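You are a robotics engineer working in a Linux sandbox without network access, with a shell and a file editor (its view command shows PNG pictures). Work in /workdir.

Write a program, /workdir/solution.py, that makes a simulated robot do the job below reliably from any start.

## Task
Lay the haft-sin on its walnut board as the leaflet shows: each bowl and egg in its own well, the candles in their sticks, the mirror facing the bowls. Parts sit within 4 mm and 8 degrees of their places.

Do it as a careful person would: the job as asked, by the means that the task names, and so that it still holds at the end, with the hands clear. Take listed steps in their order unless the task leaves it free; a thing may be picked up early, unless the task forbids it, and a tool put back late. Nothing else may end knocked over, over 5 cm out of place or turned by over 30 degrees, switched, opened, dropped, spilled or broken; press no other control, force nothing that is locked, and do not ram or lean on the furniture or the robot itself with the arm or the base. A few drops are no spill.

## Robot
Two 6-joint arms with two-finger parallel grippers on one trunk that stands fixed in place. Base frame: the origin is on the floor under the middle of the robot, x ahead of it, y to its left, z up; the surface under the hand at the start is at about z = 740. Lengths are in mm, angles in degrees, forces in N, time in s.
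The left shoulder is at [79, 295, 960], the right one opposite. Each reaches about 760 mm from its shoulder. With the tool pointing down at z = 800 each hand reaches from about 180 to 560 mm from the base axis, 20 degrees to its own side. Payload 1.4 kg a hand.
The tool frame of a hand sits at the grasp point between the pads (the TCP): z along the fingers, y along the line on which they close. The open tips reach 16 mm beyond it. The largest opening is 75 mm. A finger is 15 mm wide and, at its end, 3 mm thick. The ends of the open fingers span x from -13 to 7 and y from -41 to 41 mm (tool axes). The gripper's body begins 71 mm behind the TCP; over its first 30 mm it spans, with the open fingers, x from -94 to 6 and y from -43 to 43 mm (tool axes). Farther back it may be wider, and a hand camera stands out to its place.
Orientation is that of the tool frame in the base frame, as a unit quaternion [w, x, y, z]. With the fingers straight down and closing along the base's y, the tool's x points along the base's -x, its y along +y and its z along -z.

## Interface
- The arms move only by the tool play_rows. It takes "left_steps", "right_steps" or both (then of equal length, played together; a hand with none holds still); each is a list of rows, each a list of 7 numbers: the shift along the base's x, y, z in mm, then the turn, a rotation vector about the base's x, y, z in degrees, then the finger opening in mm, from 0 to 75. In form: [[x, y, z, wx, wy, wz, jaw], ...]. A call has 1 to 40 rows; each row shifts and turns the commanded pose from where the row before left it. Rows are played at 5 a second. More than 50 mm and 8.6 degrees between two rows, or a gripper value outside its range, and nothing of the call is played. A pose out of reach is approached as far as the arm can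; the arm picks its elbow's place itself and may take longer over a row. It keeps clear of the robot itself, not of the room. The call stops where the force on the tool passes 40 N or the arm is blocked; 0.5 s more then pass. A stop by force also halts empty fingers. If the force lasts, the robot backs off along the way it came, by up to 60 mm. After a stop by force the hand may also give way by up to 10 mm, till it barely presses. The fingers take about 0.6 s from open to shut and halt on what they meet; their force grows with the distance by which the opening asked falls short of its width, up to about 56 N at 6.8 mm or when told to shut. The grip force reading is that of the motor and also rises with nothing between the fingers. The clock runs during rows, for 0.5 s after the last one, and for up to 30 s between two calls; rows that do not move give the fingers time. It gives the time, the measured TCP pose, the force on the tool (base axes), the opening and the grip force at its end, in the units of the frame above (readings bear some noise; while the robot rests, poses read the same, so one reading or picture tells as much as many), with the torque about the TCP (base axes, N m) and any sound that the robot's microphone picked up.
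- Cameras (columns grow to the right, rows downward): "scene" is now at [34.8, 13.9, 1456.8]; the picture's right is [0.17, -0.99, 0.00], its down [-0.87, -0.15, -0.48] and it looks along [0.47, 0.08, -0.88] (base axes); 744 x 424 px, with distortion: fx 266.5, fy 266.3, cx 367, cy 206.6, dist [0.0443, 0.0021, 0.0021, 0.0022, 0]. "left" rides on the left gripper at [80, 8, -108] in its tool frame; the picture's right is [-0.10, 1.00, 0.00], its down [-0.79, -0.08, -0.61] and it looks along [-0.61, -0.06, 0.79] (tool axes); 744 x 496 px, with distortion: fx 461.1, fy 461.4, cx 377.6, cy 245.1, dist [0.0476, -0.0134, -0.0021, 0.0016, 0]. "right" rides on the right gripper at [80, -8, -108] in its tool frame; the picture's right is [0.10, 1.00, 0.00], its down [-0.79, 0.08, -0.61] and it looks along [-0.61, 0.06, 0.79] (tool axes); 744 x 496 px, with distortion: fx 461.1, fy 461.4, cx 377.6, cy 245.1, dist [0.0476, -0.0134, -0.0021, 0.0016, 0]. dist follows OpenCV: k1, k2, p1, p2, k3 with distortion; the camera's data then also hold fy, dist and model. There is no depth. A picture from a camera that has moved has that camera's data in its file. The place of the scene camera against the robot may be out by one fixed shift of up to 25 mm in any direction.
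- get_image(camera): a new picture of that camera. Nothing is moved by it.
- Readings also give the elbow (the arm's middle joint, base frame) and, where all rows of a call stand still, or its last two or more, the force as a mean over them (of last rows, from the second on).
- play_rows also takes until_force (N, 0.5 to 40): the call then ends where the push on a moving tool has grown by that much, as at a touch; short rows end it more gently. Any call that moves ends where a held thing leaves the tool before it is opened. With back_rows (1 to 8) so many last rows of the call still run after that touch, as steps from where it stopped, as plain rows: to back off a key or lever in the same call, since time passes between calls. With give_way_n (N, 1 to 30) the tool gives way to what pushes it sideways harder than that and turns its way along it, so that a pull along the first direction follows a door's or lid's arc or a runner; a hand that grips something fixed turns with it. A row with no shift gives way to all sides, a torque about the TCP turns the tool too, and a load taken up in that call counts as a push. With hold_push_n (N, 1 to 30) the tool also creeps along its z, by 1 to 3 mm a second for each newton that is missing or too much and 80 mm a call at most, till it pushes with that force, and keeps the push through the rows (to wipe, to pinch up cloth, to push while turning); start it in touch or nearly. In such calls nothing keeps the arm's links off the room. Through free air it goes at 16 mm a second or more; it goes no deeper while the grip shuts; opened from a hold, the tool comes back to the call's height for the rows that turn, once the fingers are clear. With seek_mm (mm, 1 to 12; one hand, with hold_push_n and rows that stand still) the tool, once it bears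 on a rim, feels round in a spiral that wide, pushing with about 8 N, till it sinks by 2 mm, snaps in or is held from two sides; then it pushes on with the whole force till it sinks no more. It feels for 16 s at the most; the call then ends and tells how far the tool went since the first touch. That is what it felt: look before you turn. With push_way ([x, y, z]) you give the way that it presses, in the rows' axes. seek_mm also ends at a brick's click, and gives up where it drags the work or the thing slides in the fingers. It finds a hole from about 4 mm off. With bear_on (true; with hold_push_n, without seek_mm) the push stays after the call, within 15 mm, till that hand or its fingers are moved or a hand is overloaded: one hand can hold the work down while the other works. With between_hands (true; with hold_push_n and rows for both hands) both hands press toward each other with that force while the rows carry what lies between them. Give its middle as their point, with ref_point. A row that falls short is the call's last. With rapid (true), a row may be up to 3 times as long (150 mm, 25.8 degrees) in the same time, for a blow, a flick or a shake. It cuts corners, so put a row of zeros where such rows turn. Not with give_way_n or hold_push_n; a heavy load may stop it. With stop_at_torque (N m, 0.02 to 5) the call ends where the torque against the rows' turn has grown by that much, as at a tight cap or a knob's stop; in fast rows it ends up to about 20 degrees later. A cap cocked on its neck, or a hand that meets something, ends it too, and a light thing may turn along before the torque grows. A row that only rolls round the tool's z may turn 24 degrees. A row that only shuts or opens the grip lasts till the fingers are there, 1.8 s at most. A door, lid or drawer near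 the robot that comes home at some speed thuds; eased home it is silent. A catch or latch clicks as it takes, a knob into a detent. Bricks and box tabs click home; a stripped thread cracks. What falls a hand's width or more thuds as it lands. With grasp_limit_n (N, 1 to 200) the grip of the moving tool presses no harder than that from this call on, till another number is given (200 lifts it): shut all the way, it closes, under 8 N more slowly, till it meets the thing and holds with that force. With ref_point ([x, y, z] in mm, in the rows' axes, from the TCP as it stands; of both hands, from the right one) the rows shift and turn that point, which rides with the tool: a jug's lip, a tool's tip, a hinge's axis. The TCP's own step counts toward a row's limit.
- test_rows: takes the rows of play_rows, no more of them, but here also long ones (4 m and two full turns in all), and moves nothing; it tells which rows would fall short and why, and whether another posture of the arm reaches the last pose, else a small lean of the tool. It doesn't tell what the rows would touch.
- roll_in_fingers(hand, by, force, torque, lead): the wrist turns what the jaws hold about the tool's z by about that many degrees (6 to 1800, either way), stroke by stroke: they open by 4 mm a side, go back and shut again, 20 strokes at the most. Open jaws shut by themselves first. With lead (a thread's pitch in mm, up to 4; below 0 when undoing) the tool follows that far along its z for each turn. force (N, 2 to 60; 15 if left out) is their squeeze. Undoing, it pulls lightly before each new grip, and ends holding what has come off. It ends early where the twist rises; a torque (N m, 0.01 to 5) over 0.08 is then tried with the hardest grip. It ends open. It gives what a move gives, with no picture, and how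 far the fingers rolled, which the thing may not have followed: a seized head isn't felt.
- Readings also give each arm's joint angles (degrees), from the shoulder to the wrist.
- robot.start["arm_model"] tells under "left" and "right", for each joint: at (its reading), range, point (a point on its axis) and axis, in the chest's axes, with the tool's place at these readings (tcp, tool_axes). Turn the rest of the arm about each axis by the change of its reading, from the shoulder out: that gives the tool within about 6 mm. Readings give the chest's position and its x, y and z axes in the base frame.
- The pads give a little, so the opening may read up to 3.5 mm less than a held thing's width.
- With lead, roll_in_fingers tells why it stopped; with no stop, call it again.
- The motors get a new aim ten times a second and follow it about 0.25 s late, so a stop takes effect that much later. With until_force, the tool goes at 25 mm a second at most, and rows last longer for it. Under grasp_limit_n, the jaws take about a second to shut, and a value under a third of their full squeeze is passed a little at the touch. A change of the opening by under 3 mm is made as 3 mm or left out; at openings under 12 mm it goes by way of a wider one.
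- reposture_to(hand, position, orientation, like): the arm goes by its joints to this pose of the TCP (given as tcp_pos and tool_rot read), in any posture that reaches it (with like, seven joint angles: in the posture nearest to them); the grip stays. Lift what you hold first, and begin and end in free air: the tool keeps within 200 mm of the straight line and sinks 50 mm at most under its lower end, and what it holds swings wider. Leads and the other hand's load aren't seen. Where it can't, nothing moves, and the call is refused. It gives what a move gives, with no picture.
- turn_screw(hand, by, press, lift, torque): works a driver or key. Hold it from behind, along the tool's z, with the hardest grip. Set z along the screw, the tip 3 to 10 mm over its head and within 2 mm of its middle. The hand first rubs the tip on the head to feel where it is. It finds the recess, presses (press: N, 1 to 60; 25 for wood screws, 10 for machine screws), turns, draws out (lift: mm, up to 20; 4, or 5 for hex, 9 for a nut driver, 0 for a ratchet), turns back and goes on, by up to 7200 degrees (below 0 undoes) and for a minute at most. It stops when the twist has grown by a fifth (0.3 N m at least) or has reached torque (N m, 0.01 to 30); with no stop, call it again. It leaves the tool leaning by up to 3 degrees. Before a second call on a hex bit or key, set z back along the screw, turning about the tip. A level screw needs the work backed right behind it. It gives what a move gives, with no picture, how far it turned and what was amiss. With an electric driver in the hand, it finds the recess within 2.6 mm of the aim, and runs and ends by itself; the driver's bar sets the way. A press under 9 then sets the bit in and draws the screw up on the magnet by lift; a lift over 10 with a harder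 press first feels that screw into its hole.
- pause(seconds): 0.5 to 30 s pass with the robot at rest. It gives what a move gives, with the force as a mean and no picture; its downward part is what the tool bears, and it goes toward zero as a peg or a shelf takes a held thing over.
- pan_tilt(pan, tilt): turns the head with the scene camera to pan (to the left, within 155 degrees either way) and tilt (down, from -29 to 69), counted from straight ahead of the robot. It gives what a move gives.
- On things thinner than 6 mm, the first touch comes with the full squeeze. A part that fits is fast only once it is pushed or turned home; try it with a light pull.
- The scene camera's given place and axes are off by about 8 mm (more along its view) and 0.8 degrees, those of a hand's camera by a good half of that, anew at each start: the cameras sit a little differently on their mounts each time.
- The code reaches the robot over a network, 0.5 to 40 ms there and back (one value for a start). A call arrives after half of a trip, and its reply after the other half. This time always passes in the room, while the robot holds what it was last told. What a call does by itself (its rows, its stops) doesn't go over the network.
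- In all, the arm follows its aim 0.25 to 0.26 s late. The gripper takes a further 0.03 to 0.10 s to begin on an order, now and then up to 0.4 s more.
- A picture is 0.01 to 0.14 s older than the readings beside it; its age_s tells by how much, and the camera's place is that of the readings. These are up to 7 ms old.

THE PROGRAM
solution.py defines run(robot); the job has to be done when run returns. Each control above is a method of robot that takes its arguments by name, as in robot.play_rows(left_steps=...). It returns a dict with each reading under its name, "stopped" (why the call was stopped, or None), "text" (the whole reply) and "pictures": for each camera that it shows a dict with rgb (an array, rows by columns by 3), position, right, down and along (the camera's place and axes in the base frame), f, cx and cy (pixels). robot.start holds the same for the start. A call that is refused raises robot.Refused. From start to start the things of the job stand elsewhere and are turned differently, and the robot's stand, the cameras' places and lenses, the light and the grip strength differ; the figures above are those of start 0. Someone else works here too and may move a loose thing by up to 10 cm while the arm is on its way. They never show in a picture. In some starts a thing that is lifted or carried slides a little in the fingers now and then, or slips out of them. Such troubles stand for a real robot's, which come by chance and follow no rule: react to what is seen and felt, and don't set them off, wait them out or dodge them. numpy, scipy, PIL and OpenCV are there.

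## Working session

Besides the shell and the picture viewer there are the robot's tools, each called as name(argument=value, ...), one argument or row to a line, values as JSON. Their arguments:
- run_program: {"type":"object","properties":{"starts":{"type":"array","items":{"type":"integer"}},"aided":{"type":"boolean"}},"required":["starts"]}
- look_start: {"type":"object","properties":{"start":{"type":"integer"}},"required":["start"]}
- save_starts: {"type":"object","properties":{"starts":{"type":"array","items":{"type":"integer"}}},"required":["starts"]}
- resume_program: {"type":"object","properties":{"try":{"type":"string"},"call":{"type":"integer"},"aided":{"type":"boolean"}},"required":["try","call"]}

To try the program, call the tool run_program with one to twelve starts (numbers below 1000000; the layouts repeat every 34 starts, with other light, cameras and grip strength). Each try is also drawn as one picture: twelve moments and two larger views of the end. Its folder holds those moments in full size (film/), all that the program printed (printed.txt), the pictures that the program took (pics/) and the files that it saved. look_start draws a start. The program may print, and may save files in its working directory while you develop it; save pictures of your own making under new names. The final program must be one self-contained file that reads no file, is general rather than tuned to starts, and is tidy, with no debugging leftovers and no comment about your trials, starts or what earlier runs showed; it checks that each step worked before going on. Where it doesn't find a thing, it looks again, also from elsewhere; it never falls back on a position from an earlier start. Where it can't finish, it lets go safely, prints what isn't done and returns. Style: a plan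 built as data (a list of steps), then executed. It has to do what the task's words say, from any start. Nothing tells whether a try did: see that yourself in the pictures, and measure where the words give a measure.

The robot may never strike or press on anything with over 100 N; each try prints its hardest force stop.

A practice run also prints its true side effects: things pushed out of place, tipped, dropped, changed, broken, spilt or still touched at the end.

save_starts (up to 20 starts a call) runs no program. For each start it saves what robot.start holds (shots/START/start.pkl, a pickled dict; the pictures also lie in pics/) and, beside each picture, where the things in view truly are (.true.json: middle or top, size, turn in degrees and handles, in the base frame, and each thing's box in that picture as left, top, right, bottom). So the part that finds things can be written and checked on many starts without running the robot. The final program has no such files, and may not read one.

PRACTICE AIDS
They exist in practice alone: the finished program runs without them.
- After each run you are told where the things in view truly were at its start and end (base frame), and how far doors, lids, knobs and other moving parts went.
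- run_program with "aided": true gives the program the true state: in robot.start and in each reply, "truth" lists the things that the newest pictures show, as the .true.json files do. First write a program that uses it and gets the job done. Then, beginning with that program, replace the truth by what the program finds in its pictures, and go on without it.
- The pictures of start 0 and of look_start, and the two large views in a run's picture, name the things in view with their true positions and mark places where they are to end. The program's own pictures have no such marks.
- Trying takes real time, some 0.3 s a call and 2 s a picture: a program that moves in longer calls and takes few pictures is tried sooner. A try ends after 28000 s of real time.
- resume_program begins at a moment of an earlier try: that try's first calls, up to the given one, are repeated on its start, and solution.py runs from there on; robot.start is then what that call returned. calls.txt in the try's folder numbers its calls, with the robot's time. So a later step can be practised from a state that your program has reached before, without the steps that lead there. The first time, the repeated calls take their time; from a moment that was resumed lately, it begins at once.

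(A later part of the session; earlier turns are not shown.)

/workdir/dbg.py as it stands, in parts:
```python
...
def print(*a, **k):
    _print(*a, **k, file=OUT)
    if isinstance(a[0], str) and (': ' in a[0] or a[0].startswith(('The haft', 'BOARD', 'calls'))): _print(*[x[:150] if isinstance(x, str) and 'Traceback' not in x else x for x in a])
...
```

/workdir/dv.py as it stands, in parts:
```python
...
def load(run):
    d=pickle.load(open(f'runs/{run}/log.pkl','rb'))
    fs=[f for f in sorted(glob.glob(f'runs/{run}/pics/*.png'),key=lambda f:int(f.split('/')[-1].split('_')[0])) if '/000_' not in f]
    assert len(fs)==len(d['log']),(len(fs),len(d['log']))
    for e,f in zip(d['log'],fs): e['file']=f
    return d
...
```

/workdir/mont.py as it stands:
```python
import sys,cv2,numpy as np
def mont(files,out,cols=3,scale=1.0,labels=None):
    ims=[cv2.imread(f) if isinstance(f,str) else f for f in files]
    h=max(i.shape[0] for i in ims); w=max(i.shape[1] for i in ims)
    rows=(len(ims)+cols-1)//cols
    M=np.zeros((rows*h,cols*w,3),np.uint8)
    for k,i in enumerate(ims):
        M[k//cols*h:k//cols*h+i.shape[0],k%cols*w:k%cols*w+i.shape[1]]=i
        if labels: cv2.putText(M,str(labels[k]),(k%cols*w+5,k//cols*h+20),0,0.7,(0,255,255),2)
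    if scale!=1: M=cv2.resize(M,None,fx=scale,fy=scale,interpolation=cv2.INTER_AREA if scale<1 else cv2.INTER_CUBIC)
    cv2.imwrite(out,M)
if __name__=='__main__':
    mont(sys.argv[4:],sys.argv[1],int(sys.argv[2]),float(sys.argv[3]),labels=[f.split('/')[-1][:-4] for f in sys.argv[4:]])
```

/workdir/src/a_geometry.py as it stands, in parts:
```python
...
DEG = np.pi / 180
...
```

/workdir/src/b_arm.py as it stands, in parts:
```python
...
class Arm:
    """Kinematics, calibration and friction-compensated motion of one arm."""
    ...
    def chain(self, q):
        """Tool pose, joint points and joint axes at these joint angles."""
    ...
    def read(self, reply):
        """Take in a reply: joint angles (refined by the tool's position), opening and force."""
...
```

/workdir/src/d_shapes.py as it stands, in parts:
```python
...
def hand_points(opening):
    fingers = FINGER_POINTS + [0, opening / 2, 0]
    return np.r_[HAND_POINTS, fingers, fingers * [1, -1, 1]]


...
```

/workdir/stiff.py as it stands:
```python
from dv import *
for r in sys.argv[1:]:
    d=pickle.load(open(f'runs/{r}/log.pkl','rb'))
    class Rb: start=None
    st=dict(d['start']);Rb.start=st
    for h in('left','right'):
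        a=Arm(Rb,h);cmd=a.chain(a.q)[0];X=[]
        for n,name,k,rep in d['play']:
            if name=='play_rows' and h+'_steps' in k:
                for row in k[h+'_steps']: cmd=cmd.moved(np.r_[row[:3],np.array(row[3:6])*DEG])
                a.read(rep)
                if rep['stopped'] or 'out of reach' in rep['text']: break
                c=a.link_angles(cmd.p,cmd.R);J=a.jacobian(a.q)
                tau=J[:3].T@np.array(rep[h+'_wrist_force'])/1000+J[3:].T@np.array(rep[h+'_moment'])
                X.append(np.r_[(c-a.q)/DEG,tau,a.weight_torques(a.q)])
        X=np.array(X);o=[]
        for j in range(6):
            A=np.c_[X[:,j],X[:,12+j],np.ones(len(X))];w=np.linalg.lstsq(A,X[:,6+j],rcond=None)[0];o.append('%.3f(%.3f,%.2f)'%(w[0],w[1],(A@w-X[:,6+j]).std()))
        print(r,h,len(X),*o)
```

```bash
cd /workdir && export OMP_NUM_THREADS=1 && python3 - <<'E'
s=open('stiff.py').read()
s=s.replace("X=np.array(X);o=[]","X=np.array(X);o=[];X=np.diff(X,axis=0);X=X[np.abs(X[:,12:]).max(1)<.1]").replace("A=np.c_[X[:,j],X[:,12+j],np.ones(len(X))]","A=np.c_[X[:,j],np.ones(len(X))]")
open('stiff.py','w').write(s)
E
python3 stiff.py 022_start110 022_start194 022_start120; cat > calls.py <<'E'
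from dv import *
d=pickle.load(open(f'runs/{sys.argv[1]}/log.pkl','rb'))
for n,name,k,rep in d['play']:
    if int(sys.argv[2])<=n<=int(sys.argv[3]):
        h='left' if 'left_steps' in k or k.get('hand')=='left' else 'right';S=np.array(k.get(h+'_steps',[[0]*7]))
        t=[l for l in rep['text'].split('\n') if not l.startswith(('left_','right_','time','chest','head'))]
        print(n,name[:4],h[0],len(S),S[:,:3].sum(0).round(1),np.array(rep[h+'_tcp_pos']),np.delete(rep[h+'_joint angles'],2),np.array(rep[h+'_wrist_force']).round(),' '.join(t)[:170])
E
python3 calls.py 022_start198 397 413; python3 calls.py 022_start198 606 622
```

```text
022_start110 left 114 -0.117(-0.010,0.29) -0.766(-0.138,0.67) -0.952(-0.062,0.46) 0.034(-0.055,0.29) -0.096(0.005,0.12) -0.052(-0.001,0.05)
022_start110 right 222 -0.193(0.002,0.30) -0.822(-0.117,0.91) -1.071(-0.055,0.67) 0.093(-0.061,0.53) -0.024(-0.001,0.12) -0.073(0.000,0.06)
022_start194 left 275 -0.427(-0.010,0.40) -0.569(-0.097,0.74) -0.905(-0.059,0.52) -0.012(-0.067,0.46) -0.039(0.003,0.14) -0.058(0.001,0.05)
022_start194 right 194 -0.507(0.008,0.45) -0.726(-0.131,0.89) -1.015(-0.019,0.66) -0.016(-0.070,0.57) -0.044(-0.005,0.15) -0.041(0.000,0.06)
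022_start120 left 346 -0.449(0.005,0.39) -0.556(-0.080,0.83) -0.868(-0.036,0.59) -0.040(-0.034,0.47) -0.021(-0.003,0.13) -0.028(0.001,0.06)
022_start120 right 134 -0.490(0.004,0.42) -0.695(-0.164,0.87) -1.055(-0.032,0.60) 0.056(-0.095,0.61) -0.033(-0.005,0.15) -0.065(0.005,0.07)
397 repo r 1 [0 0 0] [ 246.1 -354.4  888.6] [-15.  -24.3 144.4  40.8  97.1  21.9] [ 0. -1. -1.] 
399 play r 12 [  12.9   -9.9 -107.8] [ 246.  -354.6  888.4] [-15.1 -24.3 144.4  40.8  97.   21.9] [-0.  0.  0.] right hand out of reach, approached as far as the arm can: row 1 (row 1: the arm would meet the robot's body; short by 8.0 mm and 0.0 degrees) right joints allow a turn a
400 repo r 1 [0 0 0] [ 246.2 -354.5  888.6] [-15.1 -24.3 144.4  40.8  97.   21.9] [ 0.  1. -1.] 
401 play r 39 [-13.6  -8.8 -95.1] [ 238.5 -361.6  799.8] [-17.1 -12.5 161.   11.9 100.6  34.2] [1. 0. 1.] right joints allow a turn about the tool's z of: [30.0, 0.0]
402 play r 18 [ 21.2   1.6 -12.1] [ 238.4 -361.6  799.4] [-17.1 -12.4 161.1  11.8 100.6  34.5] [-0.  2.  1.] right joints allow a turn about the tool's z of: [30.0, 0.0]
403 play r 18 [18.5 -2.8 -7.8] [ 238.2 -361.6  799.1] [-17.2 -12.3 161.1  11.8 100.6  34.5] [0. 1. 2.] right joints allow a turn about the tool's z of: [30.0, 0.0]
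404 play r 18 [16.5 -1.7 -4.1] [ 237.8 -361.6  798.9] [-17.2 -12.3 161.2  11.7 100.7  34.5] [-0.  1.  2.] right joints allow a turn about the tool's z of: [30.0, 0.0]
405 play r 18 [14.7 -0.8 -0.2] [ 237.4 -361.6  798.6] [-17.2 -12.3 161.2  11.7 100.7  34.6] [-1.  0.  1.] right joints allow a turn about the tool's z of: [30.0, 0.0]
406 play r 18 [12.9 -0.1  3.9] [ 237.1 -361.6  798.4] [-17.2 -12.3 161.3  11.7 100.7  34.6] [-0.  0.  1.] right joints allow a turn about the tool's z of: [30.0, 0.0]
407 play r 18 [13.9 -0.   9.1] [ 239.5 -361.9  800. ] [-16.8 -12.9 161.5  11.2 101.   34.6] [ 2. -2. -1.] right joints allow a turn about the tool's z of: [40.0, -140.0]
408 play r 18 [21.  -2.6 15.9] [ 257.  -363.   812.7] [-13.5 -16.7 162.1   8.6 103.6  34.1] [ 3. -2. -0.] right joints allow a turn about the tool's z of: [50.0, 0.0]
409 play r 18 [-3.  -7.7 -9.8] [ 256.6 -362.8  812.5] [-13.5 -16.8 162.1   8.5 103.6  34.1] [ 3. -1. -0.] right joints allow a turn about the tool's z of: [50.0, 0.0]
410 play r 18 [-23.9   0.2 -33. ] [ 256.6 -362.9  812.3] [-13.5 -16.8 162.2   8.4 103.6  34. ] [ 2. -0. -0.] right joints allow a turn about the tool's z of: [50.0, 0.0]
411 play r 15 [-61.9  17.2 114.7] [ 190.6 -349.1  920.2] [-27.4 -20.2 134.4  70.   97.7  62.5] [-1.  0. -2.] right joints allow a turn about the tool's z of: [50.0, -200.0]
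412 play r 24 [-32.8   9.3  67.9] [ 169.8 -351.   938.7] [-37.  -17.7 130.4  79.7  95.   65. ] [ 2. -1.  1.] right hand out of reach, approached as far as the arm can: row 5 (row 5: joint 4 at its end (1 is at the shoulder); short by 14.0 mm and 6.0 degrees) right joints allow a
413 play r 13 [ 52.2  62.1 -54.2] [ 223.3 -288.1  886.3] [  9.  -29.1 146.8  51.7 108.1  64.9] [-1. -1.  2.] right joints allow a turn about the tool's z of: [50.0, -40.0] stops so far: 1
606 repo l 1 [0 0 0] [262.8 346.8 917.6] [-15.  -30.8 142.9  40.1  85.6  -7.5] [ 1.  2. -0.] stops so far: 1
608 play l 14 [  20.7   -1.  -137.7] [265.1 345.1 915. ] [-13.5 -30.8 143.6  38.8  86.7  -7.3] [-1.  0.  2.] left hand out of reach, approached as far as the arm can: row 2 (row 2: the arm would meet the robot's body; short by 9.0 mm and 0.0 degrees) left joints allow a turn abo
609 repo l 1 [0 0 0] [266.1 343.5 915.4] [-13.1 -30.8 143.5  38.7  86.7  -7.3] [ 0.  0. -1.] stops so far: 1
610 play l 40 [ -20.8   -7.9 -115.4] [266.6 343.9 909.8] [-13.2 -30.6 144.8  37.1  86.6  -7.4] [-0. -1.  2.] left hand out of reach, approached as far as the arm can: row 8 (row 8: the arm would meet the robot's body; short by 3.0 mm and 0.0 degrees) left joints allow a turn abo
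611 play l 4 [-4.5 -1.3 -7.2] [266.9 343.7 909.5] [-13.1 -30.5 144.8  36.9  86.6  -7.3] [-0. -0.  3.] left joints allow a turn about the tool's z of: [120.0, 0.0] stops so far: 1
612 repo l 1 [0 0 0] [267.2 343.3 910. ] [-12.9 -30.5 144.8  37.   86.6  -7.3] [ 0.  0. -1.] stops so far: 1
613 play l 40 [ -21.3   -6.5 -112.2] [267.1 342.4 909.9] [-12.7 -30.5 144.8  36.9  86.6  -7.3] [-1.  1.  1.] left hand out of reach, approached as far as the arm can: row 7 (row 7: the arm would meet the robot's body; short by 3.0 mm and 0.0 degrees) left joints allow a turn abo
614 play l 3 [-2.9 -0.8 -4.7] [267.1 342.3 909.8] [-12.7 -30.5 144.8  36.9  86.6  -7.3] [-1.  1.  1.] left joints allow a turn about the tool's z of: [120.0, 0.0] stops so far: 1
615 repo l 1 [0 0 0] [267.2 342.2 910.2] [-12.7 -30.6 144.8  37.   86.6  -7.3] [ 0.  2. -0.] stops so far: 1
616 play l 40 [ -21.4   -5.  -112.8] [267.1 342.2 910.2] [-12.7 -30.6 144.8  37.   86.6  -7.3] [2. 2. 0.] left hand out of reach, approached as far as the arm can: row 2 (row 2: the arm would meet the robot's body; short by 3.0 mm and 0.0 degrees) left joints allow a turn abo
617 play l 3 [-2.9 -0.7 -4.7] [267.1 342.1 910.2] [-12.7 -30.6 144.8  37.   86.6  -7.3] [1. 1. 0.] left hand out of reach, approached as far as the arm can: row 2 (row 2: the arm would meet the robot's body; short by 3.0 mm and 0.0 degrees) left joints allow a turn abo
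618 repo l 1 [0 0 0] [267.2 342.1 910.3] [-12.7 -30.6 144.8  37.   86.6  -7.3] [ 1.  1. -1.] stops so far: 1
619 play l 40 [ -21.4   -4.9 -113.2] [267.2 342.1 910.3] [-12.6 -30.6 144.8  37.   86.6  -7.3] [2. 1. 0.] left hand out of reach, approached as far as the arm can: row 3 (row 3: the arm would meet the robot's body; short by 3.0 mm and 0.0 degrees) left joints allow a turn abo
620 play l 3 [-2.9 -0.7 -4.7] [267.2 342.1 910.3] [-12.6 -30.6 144.8  37.   86.6  -7.3] [ 2.  1. -0.] left hand out of reach, approached as far as the arm can: row 1 (row 1: the arm would meet the robot's body; short by 3.0 mm and 0.0 degrees) left joints allow a turn abo
621 repo l 1 [0 0 0] [267.3 342.  910.4] [-12.6 -30.6 144.7  37.   86.6  -7.3] [ 1.  2. -0.] stops so far: 1
622 play l 40 [ -21.5   -4.8 -113.3] [267.7 340.9 910.1] [-12.3 -30.6 144.8  36.9  86.7  -7.3] [ 0.  1. -0.] left hand out of reach, approached as far as the arm can: row 3 (row 3: the arm would meet the robot's body; short by 3.0 mm and 0.0 degrees) left joints allow a turn abo
```

```bash
cd /workdir && export OMP_NUM_THREADS=1 && cat > t.py <<'E'
from dv import *
d=pickle.load(open('runs/022_start198/log.pkl','rb'))
for n,name,k,rep in d['play']:
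    if n in(396,402): print(n,np.array(k['right_steps'])[-4:],rep['text'])
for f in sorted(glob.glob('runs/02[12]_*/log.pkl')+glob.glob('runs/018_*/log.pkl')):
    d=pickle.load(open(f,'rb'))
    class Rb: start=d['start']
    A={h:Arm(Rb,h) for h in('left','right')};last=-9
    for n,name,k,rep in d['play']:
        if "robot's body" in rep['text'] or 'itself' in rep['text']:
            h='left' if 'left_steps' in k else 'right';a=A[h];a.read(rep);t=a.chain(a.q)[0];P=t(hand_points(a.width));r=np.hypot(P[:,0]-70,np.abs(P[:,1])-295)
            if n>last+6: print(f[5:-8],n,h,(a.q/DEG).round(),t.p.round(),'nearest',P[r.argmin()].round(),r.min().round(),'minx',P[P[:,0].argmin()].round())
            last=n
E
python3 t.py
```

```text
396 [[ -1.18   0.21 -22.97   0.01   0.04  -0.    58.5 ]
 [ -0.58   0.12  -8.71   0.01   0.02  -0.    58.5 ]
 [ -0.11   0.03  -1.17   0.     0.    -0.    58.5 ]
 [  0.     0.     0.     0.     0.     0.    58.5 ]] time_s: 553.6
left_tcp_pos: [177.1, 507.5, 994.8]
left_tool_rot: [0.102, -0.365, 0.925, 0.035]
left_wrist_force: [2.0, 1.9, 1.5]
left_moment: [0.04, -0.07, 0.02]
left_gripper_width: 75.0
left_finger_force: 0.1
left_joint angles: [-60.4, -8.9, 0.0, 108.4, 68.8, 85.7, -17.0]
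left_elbow: [50.0, 282.0, 1221.0]
right_tcp_pos: [241.9, -353.2, 888.7]
right_tool_rot: [0.16, 0.322, 0.932, -0.052]
right_wrist_force: [-0.1, -1.4, 1.9]
right_moment: [0.06, 0.16, -0.02]
right_gripper_width: 58.9
right_finger_force: 0.1
right_joint angles: [-15.0, -24.3, 0.0, 144.2, 42.1, 97.1, 21.9]
right_elbow: [-26.0, -276.9, 1201.0]
right hand out of reach, approached as far as the arm can: row 11 (row 11: the arm would meet the robot's body; short by 6.0 mm and 0.0 degrees)
right joints allow a turn about the tool's z of: [100.0, 0.0]
chest position: [0.1, 0.1, 960.0]
chest axes: [[1.0, 0.0, 0.0], [0.0, 1.0, 0.0], [0.0, 0.0, 1.0]]
head pan, tilt: [-4.4, 63.1]
402 [[ 1.2   0.12 -0.64 -0.06 -0.27  0.42 58.5 ]
 [ 1.19  0.12 -0.63 -0.06 -0.27  0.42 58.5 ]
 [ 1.18  0.12 -0.62 -0.07 -0.27  0.42 58.5 ]
 [ 0.    0.    0.    0.    0.    0.   58.5 ]] time_s: 568.5
left_tcp_pos: [175.8, 506.4, 994.6]
left_tool_rot: [0.101, -0.365, 0.925, 0.034]
left_wrist_force: [1.9, 1.8, 0.8]
left_moment: [0.03, -0.06, 0.04]
left_gripper_width: 75.0
left_finger_force: 0.0
left_joint angles: [-60.5, -9.0, 0.0, 108.7, 68.9, 85.8, -17.0]
left_elbow: [48.9, 280.9, 1221.0]
right_tcp_pos: [238.4, -361.6, 799.4]
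right_tool_rot: [0.181, 0.442, 0.876, -0.065]
right_wrist_force: [-0.4, 1.6, 1.1]
right_moment: [0.03, 0.05, 0.05]
right_gripper_width: 58.9
right_finger_force: 0.1
right_joint angles: [-17.1, -12.4, 0.0, 161.1, 11.8, 100.6, 34.5]
right_elbow: [25.1, -289.0, 1217.9]
right joints allow a turn about the tool's z of: [30.0, 0.0]
chest position: [0.1, 0.1, 960.0]
chest axes: [[1.0, 0.0, 0.0], [0.0, 1.0, 0.0], [0.0, 0.0, 1.0]]
head pan, tilt: [-4.4, 63.1]
018_start110 43 right [ -4. -41. 135.  64.  97.  13.] [ 206. -321.  965.] nearest [  72. -303. 1016.] 8.0 minx [  59. -297. 1049.]
018_start110 124 right [ -9. -37. 134.  62.  95.   6.] [ 212. -334.  958.] nearest [  68. -315. 1050.] 20.0 minx [  68. -315. 1050.]
018_start110 174 right [ -9. -36. 134.  63.  95.   6.] [ 209. -332.  957.] nearest [  67. -315. 1051.] 20.0 minx [  67. -315. 1051.]
018_start110 589 right [-15. -36. 134.  63.  92.   1.] [ 208. -345.  960.] nearest [  87. -295. 1018.] 17.0 minx [  65. -329. 1053.]
018_start110 731 right [ -9. -25. 145.  41.  96.  24.] [ 252. -329.  890.] nearest [ 116. -276.  979.] 50.0 minx [ 116. -276.  979.]
018_start110 749 right [-31. -20. 134.  82.  96. 116.] [ 184. -349.  924.] nearest [ 106. -337. 1004.] 56.0 minx [  85. -352. 1006.]
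018_start110 795 right [-33. -28. 134.  81. 101. 104.] [ 172. -361.  938.] nearest [ 111. -332. 1000.] 55.0 minx [  69. -373. 1012.]
018_start110 812 right [-65. -18. 140.  59. 102. 114.] [ 144. -468.  885.] nearest [  66. -399.  952.] 104.0 minx [  28. -426. 1042.]
022_start198 396 right [-15. -24. 144.  42.  97.  22.] [ 242. -353.  889.] nearest [ 114. -288.  982.] 44.0 minx [ 114. -288.  982.]
022_start198 412 right [-37. -18. 130.  80.  95.  65.] [ 170. -351.  939.] nearest [ 118. -335. 1003.] 63.0 minx [  97. -436. 1002.]
022_start198 419 right [ -4. -16. 161.  14. 114.  48.] [ 257. -351.  817.] nearest [ 146. -235.  876.] 97.0 minx [ 146. -235.  876.]
022_start198 514 right [ -9. -15. 159.  17.  66. -47.] [ 258. -291.  817.] nearest [ 139. -367.  852.] 100.0 minx [ 127. -380.  883.]
022_start198 532 right [  8. -16. 142.  40.  91.   4.] [ 254. -272.  873.] nearest [ 124. -308.  979.] 55.0 minx [ 120. -254.  979.]
022_start198 605 left [-15. -31. 143.  40.  85.  -7.] [262. 348. 917.] nearest [113. 304. 989.] 43.0 minx [106. 357. 988.]
022_start198 631 left [-12. -15. 155.  24.  87.  -8.] [238. 333. 823.] nearest [104. 300. 924.] 34.0 minx [101. 354. 923.]
022_start198 661 left [  9. -18. 160.  18. 118.  51.] [261. 316. 825.] nearest [146. 233. 850.] 98.0 minx [132. 218. 879.]
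022_start198 670 left [ -5. -15. 166. -10. 110.  32.] [298. 354. 820.] nearest [153. 266. 847.] 88.0 minx [153. 266. 847.]
022_start198 781 left [  9.   4. 150.  11.  88.  -1.] [278. 261. 785.] nearest [141. 262. 889.] 79.0 minx [141. 262. 889.]
022_start198 799 left [ 10. -33. 139.  47.  89.   0.] [256. 264. 937.] nearest [ 101.  265. 1011.] 43.0 minx [ 101.  265. 1011.]
```

```bash
cd /workdir && wc -l src/*.py && cat src/a_geometry.py src/b_arm.py
```

```text
   115 src/a_geometry.py
   295 src/b_arm.py
   278 src/c_view.py
   161 src/d_shapes.py
   121 src/e_fit.py
   147 src/f_table.py
   142 src/g_find.py
   294 src/h_plan.py
   459 src/i_job.py
  2012 total
from collections import Counter, namedtuple
from copy import copy
from functools import cached_property
from itertools import chain

import cv2
import numpy as np
from scipy.ndimage import gaussian_filter1d, maximum_filter1d
from scipy.sparse import coo_matrix
from scipy.sparse.csgraph import dijkstra
from scipy.spatial import ConvexHull
from scipy.spatial.transform import Rotation

# ---------------------------------------------------------------- geometry

DEG = np.pi / 180
UP = np.array([0.0, 0.0, 1.0])
TRAY_Z, BOARD_Z = 744.0, 762.0


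class Trouble(Exception):
    """A step did not work as planned."""


def attempt(what, action, *arguments):
    """Do something; if it fails, say so and give false."""
    try:
        action(*arguments)
        return True
    except Trouble as trouble:
        print(f"{what}: {trouble}")
        return False


def norm(v, **kw):
    return np.linalg.norm(v, **kw)


def unit(v):
    return v / np.maximum(norm(v, axis=-1, keepdims=True), 1e-9)


def skew(v):
    return np.array([[0, -v[2], v[1]], [v[2], 0, -v[0]], [-v[1], v[0], 0.0]])


def turn(v):
    """Rotation matrix of a rotation vector (radians)."""
    angle, k = norm(v), skew(v)
    if angle < 1e-9:
        return np.eye(3) + k
    return np.eye(3) + np.sin(angle) / angle * k + (1 - np.cos(angle)) / angle ** 2 * k @ k


def wrap(angle, period=2 * np.pi):
    return (angle + period / 2) % period - period / 2


class Pose:
    """A rigid placement: rotation R and position p."""

    def __init__(self, p=(0, 0, 0), R=None):
        self.p = np.array(p, float)
        self.R = np.eye(3) if R is None else np.array(R, float)

    @staticmethod
    def upright(p, yaw=0.0):
        return Pose(p, turn(UP * yaw))

    def __matmul__(self, other):
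        return Pose(self.R @ other.p + self.p, self.R @ other.R)

    def __call__(self, points):
        return np.asarray(points, float) @ self.R.T + self.p

    def __sub__(self, other):
        """Shift and rotation vector that lead from other to self."""
        return np.r_[self.p - other.p, Rotation.from_matrix(self.R @ other.R.T).as_rotvec()]

    def inv(self):
        return Pose(-self.R.T @ self.p, self.R.T)

    def local(self, points):
        return (np.asarray(points, float) - self.p) @ self.R

    def moved(self, step):
        """Shifted by step[:3] and turned about its own origin by step[3:]."""
        return Pose(self.p + step[:3], turn(step[3:]) @ self.R if len(step) > 3 else self.R)

    def raised(self, height):
        return Pose(self.p + UP * height, self.R)

    @property
    def yaw(self):
        return np.arctan2(self.R[1, 0], self.R[0, 0])

    @property
    def tilt(self):
        return np.arccos(np.clip(self.R[2, 2], -1, 1))


def tool_axes(pitch, heading):
    """Tool axes with level jaws; the fingers point down, swung by pitch toward heading."""
    pitch, heading = np.broadcast_arrays(pitch, heading)
    ahead = np.stack([np.cos(heading), np.sin(heading), 0 * heading], -1)
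    s, c = np.sin(pitch)[..., None], np.cos(pitch)[..., None]
    x, z = -c * ahead - s * UP, s * ahead - c * UP
    return np.stack([x, np.cross(z, x), z], -1)


def spread(shift, angle):
    """Covariance of a pose that is uncertain by so many mm and degrees."""
    return np.diag(np.r_[np.ones(3) * shift, np.ones(3) * angle * DEG] ** 2)


# ---------------------------------------------------------------- the arms

# Joint ranges, cut short where the arm would stretch out straight or swing against the trunk.
JOINT_LOW = np.array([-148, -88, 30, -88, 2, -118]) * DEG
JOINT_HIGH = np.array([70, 118, 175, 88, 178, 118]) * DEG
UPPER_ARM, FOREARM, FOREARM_RISE, WRIST_LINK, HAND_LENGTH, HAND_OFFSET = 264, 245, 60, 74, 166.4, 44
# How far a joint's command must run ahead of it: for friction, for friction per N m of load, and for sag per N m.
FRICTION_LEAD, LOAD_LEAD, SAG_LEAD = np.array([[0.45, 0.9, 1.0, 1.15, 1.0, 0.8], [0, .055, 0, 0, 0, 0], [0, -.035, -.04, 0, 0, 0]]) * DEG
OPEN = 75.0

# Unknowns of an arm's calibration, with their likely values and spreads.
ZERO, SAG, PLAY, CAMERA, MOUNT = slice(0, 6), slice(6, 12), slice(12, 18), slice(18, 24), slice(24, 30)
CAL_MEAN = np.r_[np.zeros(6), np.array([0, .05, .2, .2, .2, 0]) * DEG,
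                 np.array([-.2, -.07, -.02, -.04, -.12, -.08]) * DEG, np.zeros(12)]
CAL_SPREAD = np.r_[np.full(6, 2.2 * DEG), np.array([.01, .06, .15, .3, .3, .01]) * DEG, np.full(6, .05 * DEG),
                   np.full(3, 5.0), np.full(3, .5 * DEG), [20, 20, 5], np.array([.4, .9, .5]) * DEG]


class Arm:
    """Kinematics, calibration and friction-compensated motion of one arm."""

    def __init__(self, robot, name):
        self.robot, self.name = robot, name
        self.side = g = 1 if name == "left" else -1
        start = robot.start
        self.root = np.round(np.add(start["chest position"], start["arm_model"][name]["point"][0] * np.array([1, 1, 0])))
        wrist = UPPER_ARM + FOREARM + WRIST_LINK
        self.points = self.root + np.array([[0, 0, 0], [20, 0, 0], [20, 0, UPPER_ARM],
                                            [20 - FOREARM_RISE, 0, UPPER_ARM + FOREARM],
                                            [20 - FOREARM_RISE, 0, wrist], [20 - FOREARM_RISE, 0, wrist]])
        self.axes = np.array([[0, 0, -g], [0, 1, 0], [0, 1, 0], [0, 1, 0], [-g, 0, 0], [0, 1, 0]], float)
        self.tool = Pose(self.points[5] + [HAND_OFFSET, -g * HAND_LENGTH, 0], [[1, 0, 0], [0, 0, -g], [0, g, 0]])
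        self.cal = CAL_MEAN.copy()
        self.cal_cov = np.diag(CAL_SPREAD ** 2)
        self.sightings = []
        self.drift = Pose()
        self.load = self.hold = self.first_hold = self.load_width = None
        self.lean = np.zeros(6)
        self.extra_lead = np.zeros((2, 6))
        self.jaw = OPEN
        self.q = None
        self.read(start)
        self.command = self.q.copy()
        self.camera_design = self.chain(self.q)[0].inv() @ stated_pose(start["pictures"][name])

    def chain(self, q):
        """Tool pose, joint points and joint axes at these joint angles."""
        link, points, axes = Pose(), [], []
        for point, axis, angle in zip(self.points, self.axes, q):
            points.append(link(point))
            axes.append(link.R @ axis)
            rotation = turn(axis * angle)
            link = link @ Pose(point - rotation @ point, rotation)
        return link @ self.tool, np.array(points), np.array(axes)

    def jacobian(self, q, point=None):
        tool, points, axes = self.chain(q)
        return np.r_[np.cross(axes, (tool.p if point is None else point) - points).T, axes.T]

    def link_angles(self, p, R):
        """Inverse kinematics for one or many tool poses; NaN where out of reach."""
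        x, y, z = R[..., 0], R[..., 1], R[..., 2]
        w = p - HAND_LENGTH * z - HAND_OFFSET * x - self.root
        swing = np.arctan2(w[..., 1], w[..., 0])
        out = np.stack([np.cos(swing), np.sin(swing), 0 * swing], -1)
        pitch = np.arctan2((z * out).sum(-1), z[..., 2]) % (2 * np.pi)
        r = np.hypot(w[..., 0], w[..., 1]) - 20 - WRIST_LINK * np.sin(pitch)
        h = w[..., 2] - WRIST_LINK * np.cos(pitch)
        fore = np.hypot(FOREARM, FOREARM_RISE)
        c = (r * r + h * h - UPPER_ARM ** 2 - fore ** 2) / (2 * UPPER_ARM * fore)
        bend = np.arccos(np.where(np.abs(c) <= 1, c, np.nan))
        shoulder = np.arctan2(r, h) - np.arctan2(fore * np.sin(bend), UPPER_ARM + fore * c)
        elbow = bend + np.arctan2(FOREARM_RISE, FOREARM)
        across = np.arccos(np.clip(-self.side * (z * np.cross(UP, out)).sum(-1), -1, 1))
        u = np.cos(pitch)[..., None] * out - np.sin(pitch)[..., None] * UP
        roll = np.arctan2(self.side * (u * y).sum(-1), (u * x).sum(-1))
        return np.stack([-self.side * swing, shoulder, elbow, pitch - shoulder - elbow, across, roll], -1)

    def weight_torques(self, q):
        """Rough torques of the arm's own weight on its joints (N m)."""
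        s1, s2, s3 = np.moveaxis(np.sin(np.cumsum(q[..., 1:4], -1) - np.array([0, .24, 0])), -1, 0)
        wrist = 0.25 * s3 * (4 + 2.6 * np.sin(q[..., 4]))
        elbow = wrist + 5.1 * s2
        sideways = 0.63 * np.cos(q[..., 4]) * -np.cos(q[..., 1:4].sum(-1))
        return np.stack([0 * s1, elbow + 8.4 * s1, elbow, wrist, sideways, 0 * s1], -1)

    def link_errors(self, q, lean):
        return self.cal[ZERO] + self.cal[SAG] * self.weight_torques(q) + self.cal[PLAY] * lean

    @property
    def mount(self):
        rotation = turn(self.cal[MOUNT][3:])
        return self.drift @ Pose(self.root - rotation @ self.root + self.cal[MOUNT][:3], rotation)

    @property
    def camera_mount(self):
        return self.camera_design.moved(self.cal[CAMERA])

    def pose(self, q=None, lean=None):
        """Where the tool truly is at these motor angles."""
        q = self.q if q is None else q
        return self.mount @ self.chain(q + self.link_errors(q, self.lean if lean is None else lean))[0]

    def camera(self, q, lean):
        """True pose of the hand camera and its derivative by the calibration."""
        mount = self.mount
        tool, points, axes = self.chain(q + self.link_errors(q, lean))
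        tool, points, axes = mount @ tool, mount(points), axes @ mount.R.T
        camera = tool @ self.camera_mount
        joints = np.r_[np.cross(axes, camera.p - points).T, axes.T]
        by_mount = np.eye(6)
        by_mount[:3, 3:] = -skew(camera.p - self.root)
        return camera, np.c_[joints, joints * self.weight_torques(q), joints * lean,
                             np.kron(np.eye(2), tool.R), by_mount]

    def solve(self, p, R, lean=0.0):
        """Motor angles that truly bring the tool to one or many poses."""
        mount = self.mount
        links = self.link_angles(mount.local(p), mount.R.T @ R)
        return links - self.link_errors(links - self.cal[ZERO], lean)

    @staticmethod
    def room(q):
        """Least distance of the joints from their limits (degrees); negative where out of reach."""
        return np.nan_to_num(np.minimum(q - JOINT_LOW, JOINT_HIGH - q).min(-1) / DEG, nan=-99.0)

    def read(self, reply):
        """Take in a reply: joint angles (refined by the tool's position), opening and force."""
        q = np.delete(reply[self.name + "_joint angles"], 2) * DEG
        slope = self.jacobian(q)[:3]
        miss = reply[self.name + "_tcp_pos"] - self.chain(q)[0].p
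        q = q + slope.T @ np.linalg.solve(slope @ slope.T + np.eye(3) * (0.08 / (0.04 * DEG)) ** 2, miss)
        if self.q is not None:
            self.lean = np.clip(self.lean + (q - self.q) / (0.2 * DEG), -1, 1)
        self.q = q
        self.width = reply[self.name + "_gripper_width"]
        self.force = np.array(reply.get(self.name + "_mean force", reply[self.name + "_wrist_force"]))

    def lead(self, q, way):
        """How far the command must run ahead of each joint to move it that way against friction."""
        torques = self.weight_torques(q)
        half = np.maximum(FRICTION_LEAD + LOAD_LEAD * np.abs(torques) + self.extra_lead.mean(0), 0.2 * DEG)
        return SAG_LEAD * torques + (self.extra_lead[0] - self.extra_lead[1]) / 2 + way * half

    def play(self, commands, jaw=None, rest=1, **options):
        """Send joint commands, one a row, as the tool steps that bring them about."""
        self.jaw = self.jaw if jaw is None else float(np.clip(jaw, 0, OPEN))
        rows, aims = [], []
        q, at = self.command, self.chain(self.command)[0]
        for goal in list(commands) + [commands[-1] if len(commands) else q] * rest:
            goal = np.clip(goal, JOINT_LOW - np.array([-1, -1, 5, -1, -1, -1]) * DEG, JOINT_HIGH - DEG)
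            step = self.chain(goal)[0] - at
            count = int(max(norm(step[:3]) / 44, norm(step[3:]) / (7.5 * DEG))) + 1
            for aim in np.linspace(q, goal, count + 1)[1:]:
                pose = self.chain(aim)[0]
                step, at = pose - at, pose
                rows.append([float(v) for v in np.r_[step[:3], step[3:] / DEG, self.jaw]])
                aims.append(aim)
            q = goal
        fell_short = False
        for first in range(0, len(rows), 40):
            try:
                reply = self.robot.play_rows(**{self.name + "_steps": rows[first:first + 40]}, **options)
            except self.robot.Refused as refusal:
                raise Trouble(f"a move was refused: {refusal}")
            self.read(reply)
            self.command = aims[first:first + 40][-1]
            if reply["stopped"]:
                self.command = self.q.copy()
                raise Trouble(f"the {self.name} arm was stopped: {reply['stopped']}")
            fell_short |= "out of reach" in reply["text"]
        if fell_short:
            self.renew_command()

    def renew_command(self):
        """After a move that fell short the command isn't known any more; set it anew, to where the arm rests."""
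        self.command = self.q + self.lead(self.q, 0)
        tool = self.chain(self.command)[0]
        try:
            reply = self.robot.reposture_to(hand=self.name, position=tool.p.tolist(),
                                            orientation=np.roll(Rotation.from_matrix(tool.R).as_quat(), 1).tolist(),
                                            like=np.insert(self.command / DEG, 2, 0).tolist())
        except self.robot.Refused:
            return
        self.read(reply)

    def follow(self, path, stride=12.0, jaw=None):
        """Move along motor angles by about `stride` mm a row (one value, or one for each point), easing in and out."""
        strides = np.broadcast_to(stride, len(path))
        path = np.array([self.q] + list(path))
        if not np.isfinite(path).all():
            raise Trouble("a pose is out of reach")
        tips = np.array([self.chain(q)[0].p for q in path])
        legs = np.maximum(norm(np.diff(tips, axis=0), axis=1), 200 * np.abs(np.diff(path, axis=0)).max(1)) + 1e-6
        along = np.r_[0, np.cumsum(legs)]
        marks = [0.0]
        while marks[-1] < along[-1]:
            ease = 3 + 0.6 * min(marks[-1] + 6, along[-1] - marks[-1])
            allowed = (strides + 0.35 * np.abs(along[1:] - marks[-1])).min()
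            marks.append(min(along[-1], marks[-1] + min(allowed, ease)))
        stops = np.array([np.interp(marks, along, column) for column in path.T]).T
        commands, held, way = [], self.q, np.zeros(6)
        for q in stops[1:]:
            moving = np.abs(q - held) > 0.06 * DEG
            way, held = np.where(moving, np.sign(q - held), way), np.where(moving, q, held)
            commands.append(q + self.lead(q, way))
        before = self.q
        self.play(commands, jaw)
        self.learn_friction(before, way, 0.3)

    def learn_friction(self, before, way, gain):
        """Joints that have just slid show how much lead they need."""
        slid = (self.q - before) * way > 0.2 * DEG
        miss = np.clip((self.command - self.q - self.lead(self.q, way)) * way, -DEG, DEG) * gain
        self.extra_lead += miss * slid * np.array([way > 0, way < 0])
        self.extra_lead = np.clip(self.extra_lead, -DEG, DEG)

    def nudge(self, change, learn=0.3):
        """Move the joints by small angles. A joint that rests is first brought near to sliding; one not needed is eased."""
        way = np.sign(change) * (np.abs(change) > 0.05 * DEG)
        ahead, middle = self.command - self.q, self.lead(self.q, 0)
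        taut = way * np.maximum(ahead * way, (middle + 0.8 * (self.lead(self.q, way) - middle)) * way)
        aim = self.q + np.where(way == 0, middle + 0.75 * (ahead - middle), taut + change)
        before = self.q
        self.play(np.linspace(self.command, aim, 2 + int(np.abs(aim - self.command).max() / (0.8 * DEG)))[1:])
        self.learn_friction(before, way, learn)

    def correction(self, miss, point, weights):
        """Joint changes that shift a carried point and turn the tool by `miss`, as weighted by a matrix."""
        slope = weights @ self.jacobian(self.q + self.cal[ZERO], self.mount.local(point))
        effort = np.diag(np.array([30, 60, 50, 25, 15, 3.0]) ** 2)
        change = np.linalg.solve(slope.T @ slope + effort, slope.T @ weights @ miss)
        return change - self.cal[PLAY] * (np.clip(self.lean + change / (0.2 * DEG), -1, 1) - self.lean)

    def settle(self, goal, weights, tolerance, frame=Pose(), tries=10):
        """Close the loop on the joint readings until a frame that the tool carries is at the goal; gives the error left."""
        for count in range(tries + 1):
            now = self.pose() @ frame
            error = norm(weights @ (goal - now))
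            if error < tolerance * (1 + count / tries) or count == tries:
                return error
            self.nudge(self.correction(goal - now, now.p, weights))

    def holding(self):
        return self.load is not None and abs(self.width - self.load_width) < 5

    def load_pose(self):
        return self.pose() @ self.hold

    def shoulder_arc(self, point):
        """How a carried point shifts and turns for each mm that the shoulder alone lifts it, and the shoulder's angle for that."""
        arc = self.jacobian(self.q + self.cal[ZERO], self.mount.local(point))[:, 1]
        return arc / arc[2], 1 / arc[2]

    def strain(self):
        """How far (mm) the command lies below the tool, beyond what friction explains."""
        ahead = self.command - self.q
        return -self.jacobian(self.q)[2] @ (ahead - np.clip(ahead, self.lead(self.q, -1), self.lead(self.q, 1)))

    def set_jaw(self, opening, **options):
        """Open or shut the fingers while the joints rest."""
        self.play(np.linspace(self.command, self.q + self.lead(self.q, 0), 3)[1:])
        self.play([], opening, 3, **options)

    def climb(self, pose, level):
        """Motor angles from a pose up to a level, drawing in toward the shoulder where the reach runs out."""
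        path, p = [self.solve(pose.p, pose.R)], pose.p
        inward = unit((self.root - p) * [1, 1, 0])
        for z in np.linspace(p[2], level, int((level - p[2]) / 15) + 2)[1:]:
            options = np.r_[p[:2], z] + np.r_[0:40:4, -4:-20:-4][:, None] * inward
            angles = self.solve(options, np.tile(pose.R, (len(options), 1, 1)))
            good = np.nonzero(self.room(angles) > min(4, self.room(path[0]) - 0.5))[0]
            if not len(good):
                break
            p = options[good[0]]
            path.append(angles[good[0]])
        return path

    def bearing(self, point):
        return np.arctan2(point[1] - self.root[1], point[0] - self.root[0])

    def line(self, goal, start=None):
        """Motor angles along a straight line of the tool."""
        start = start or self.pose()
        step = goal - start
        count = int(max(norm(step[:3]) / 12, norm(step[3:]) / (4 * DEG))) + 1
        poses = [start.moved(step * k / count) for k in range(1, count + 1)]
        return self.solve(np.array([t.p for t in poses]), np.array([t.R for t in poses]), self.lean)


def stated_pose(picture):
    u, _, v = np.linalg.svd(np.array([picture["right"], picture["down"], picture["along"]]).T)
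    return Pose(picture["position"], u @ v)
```

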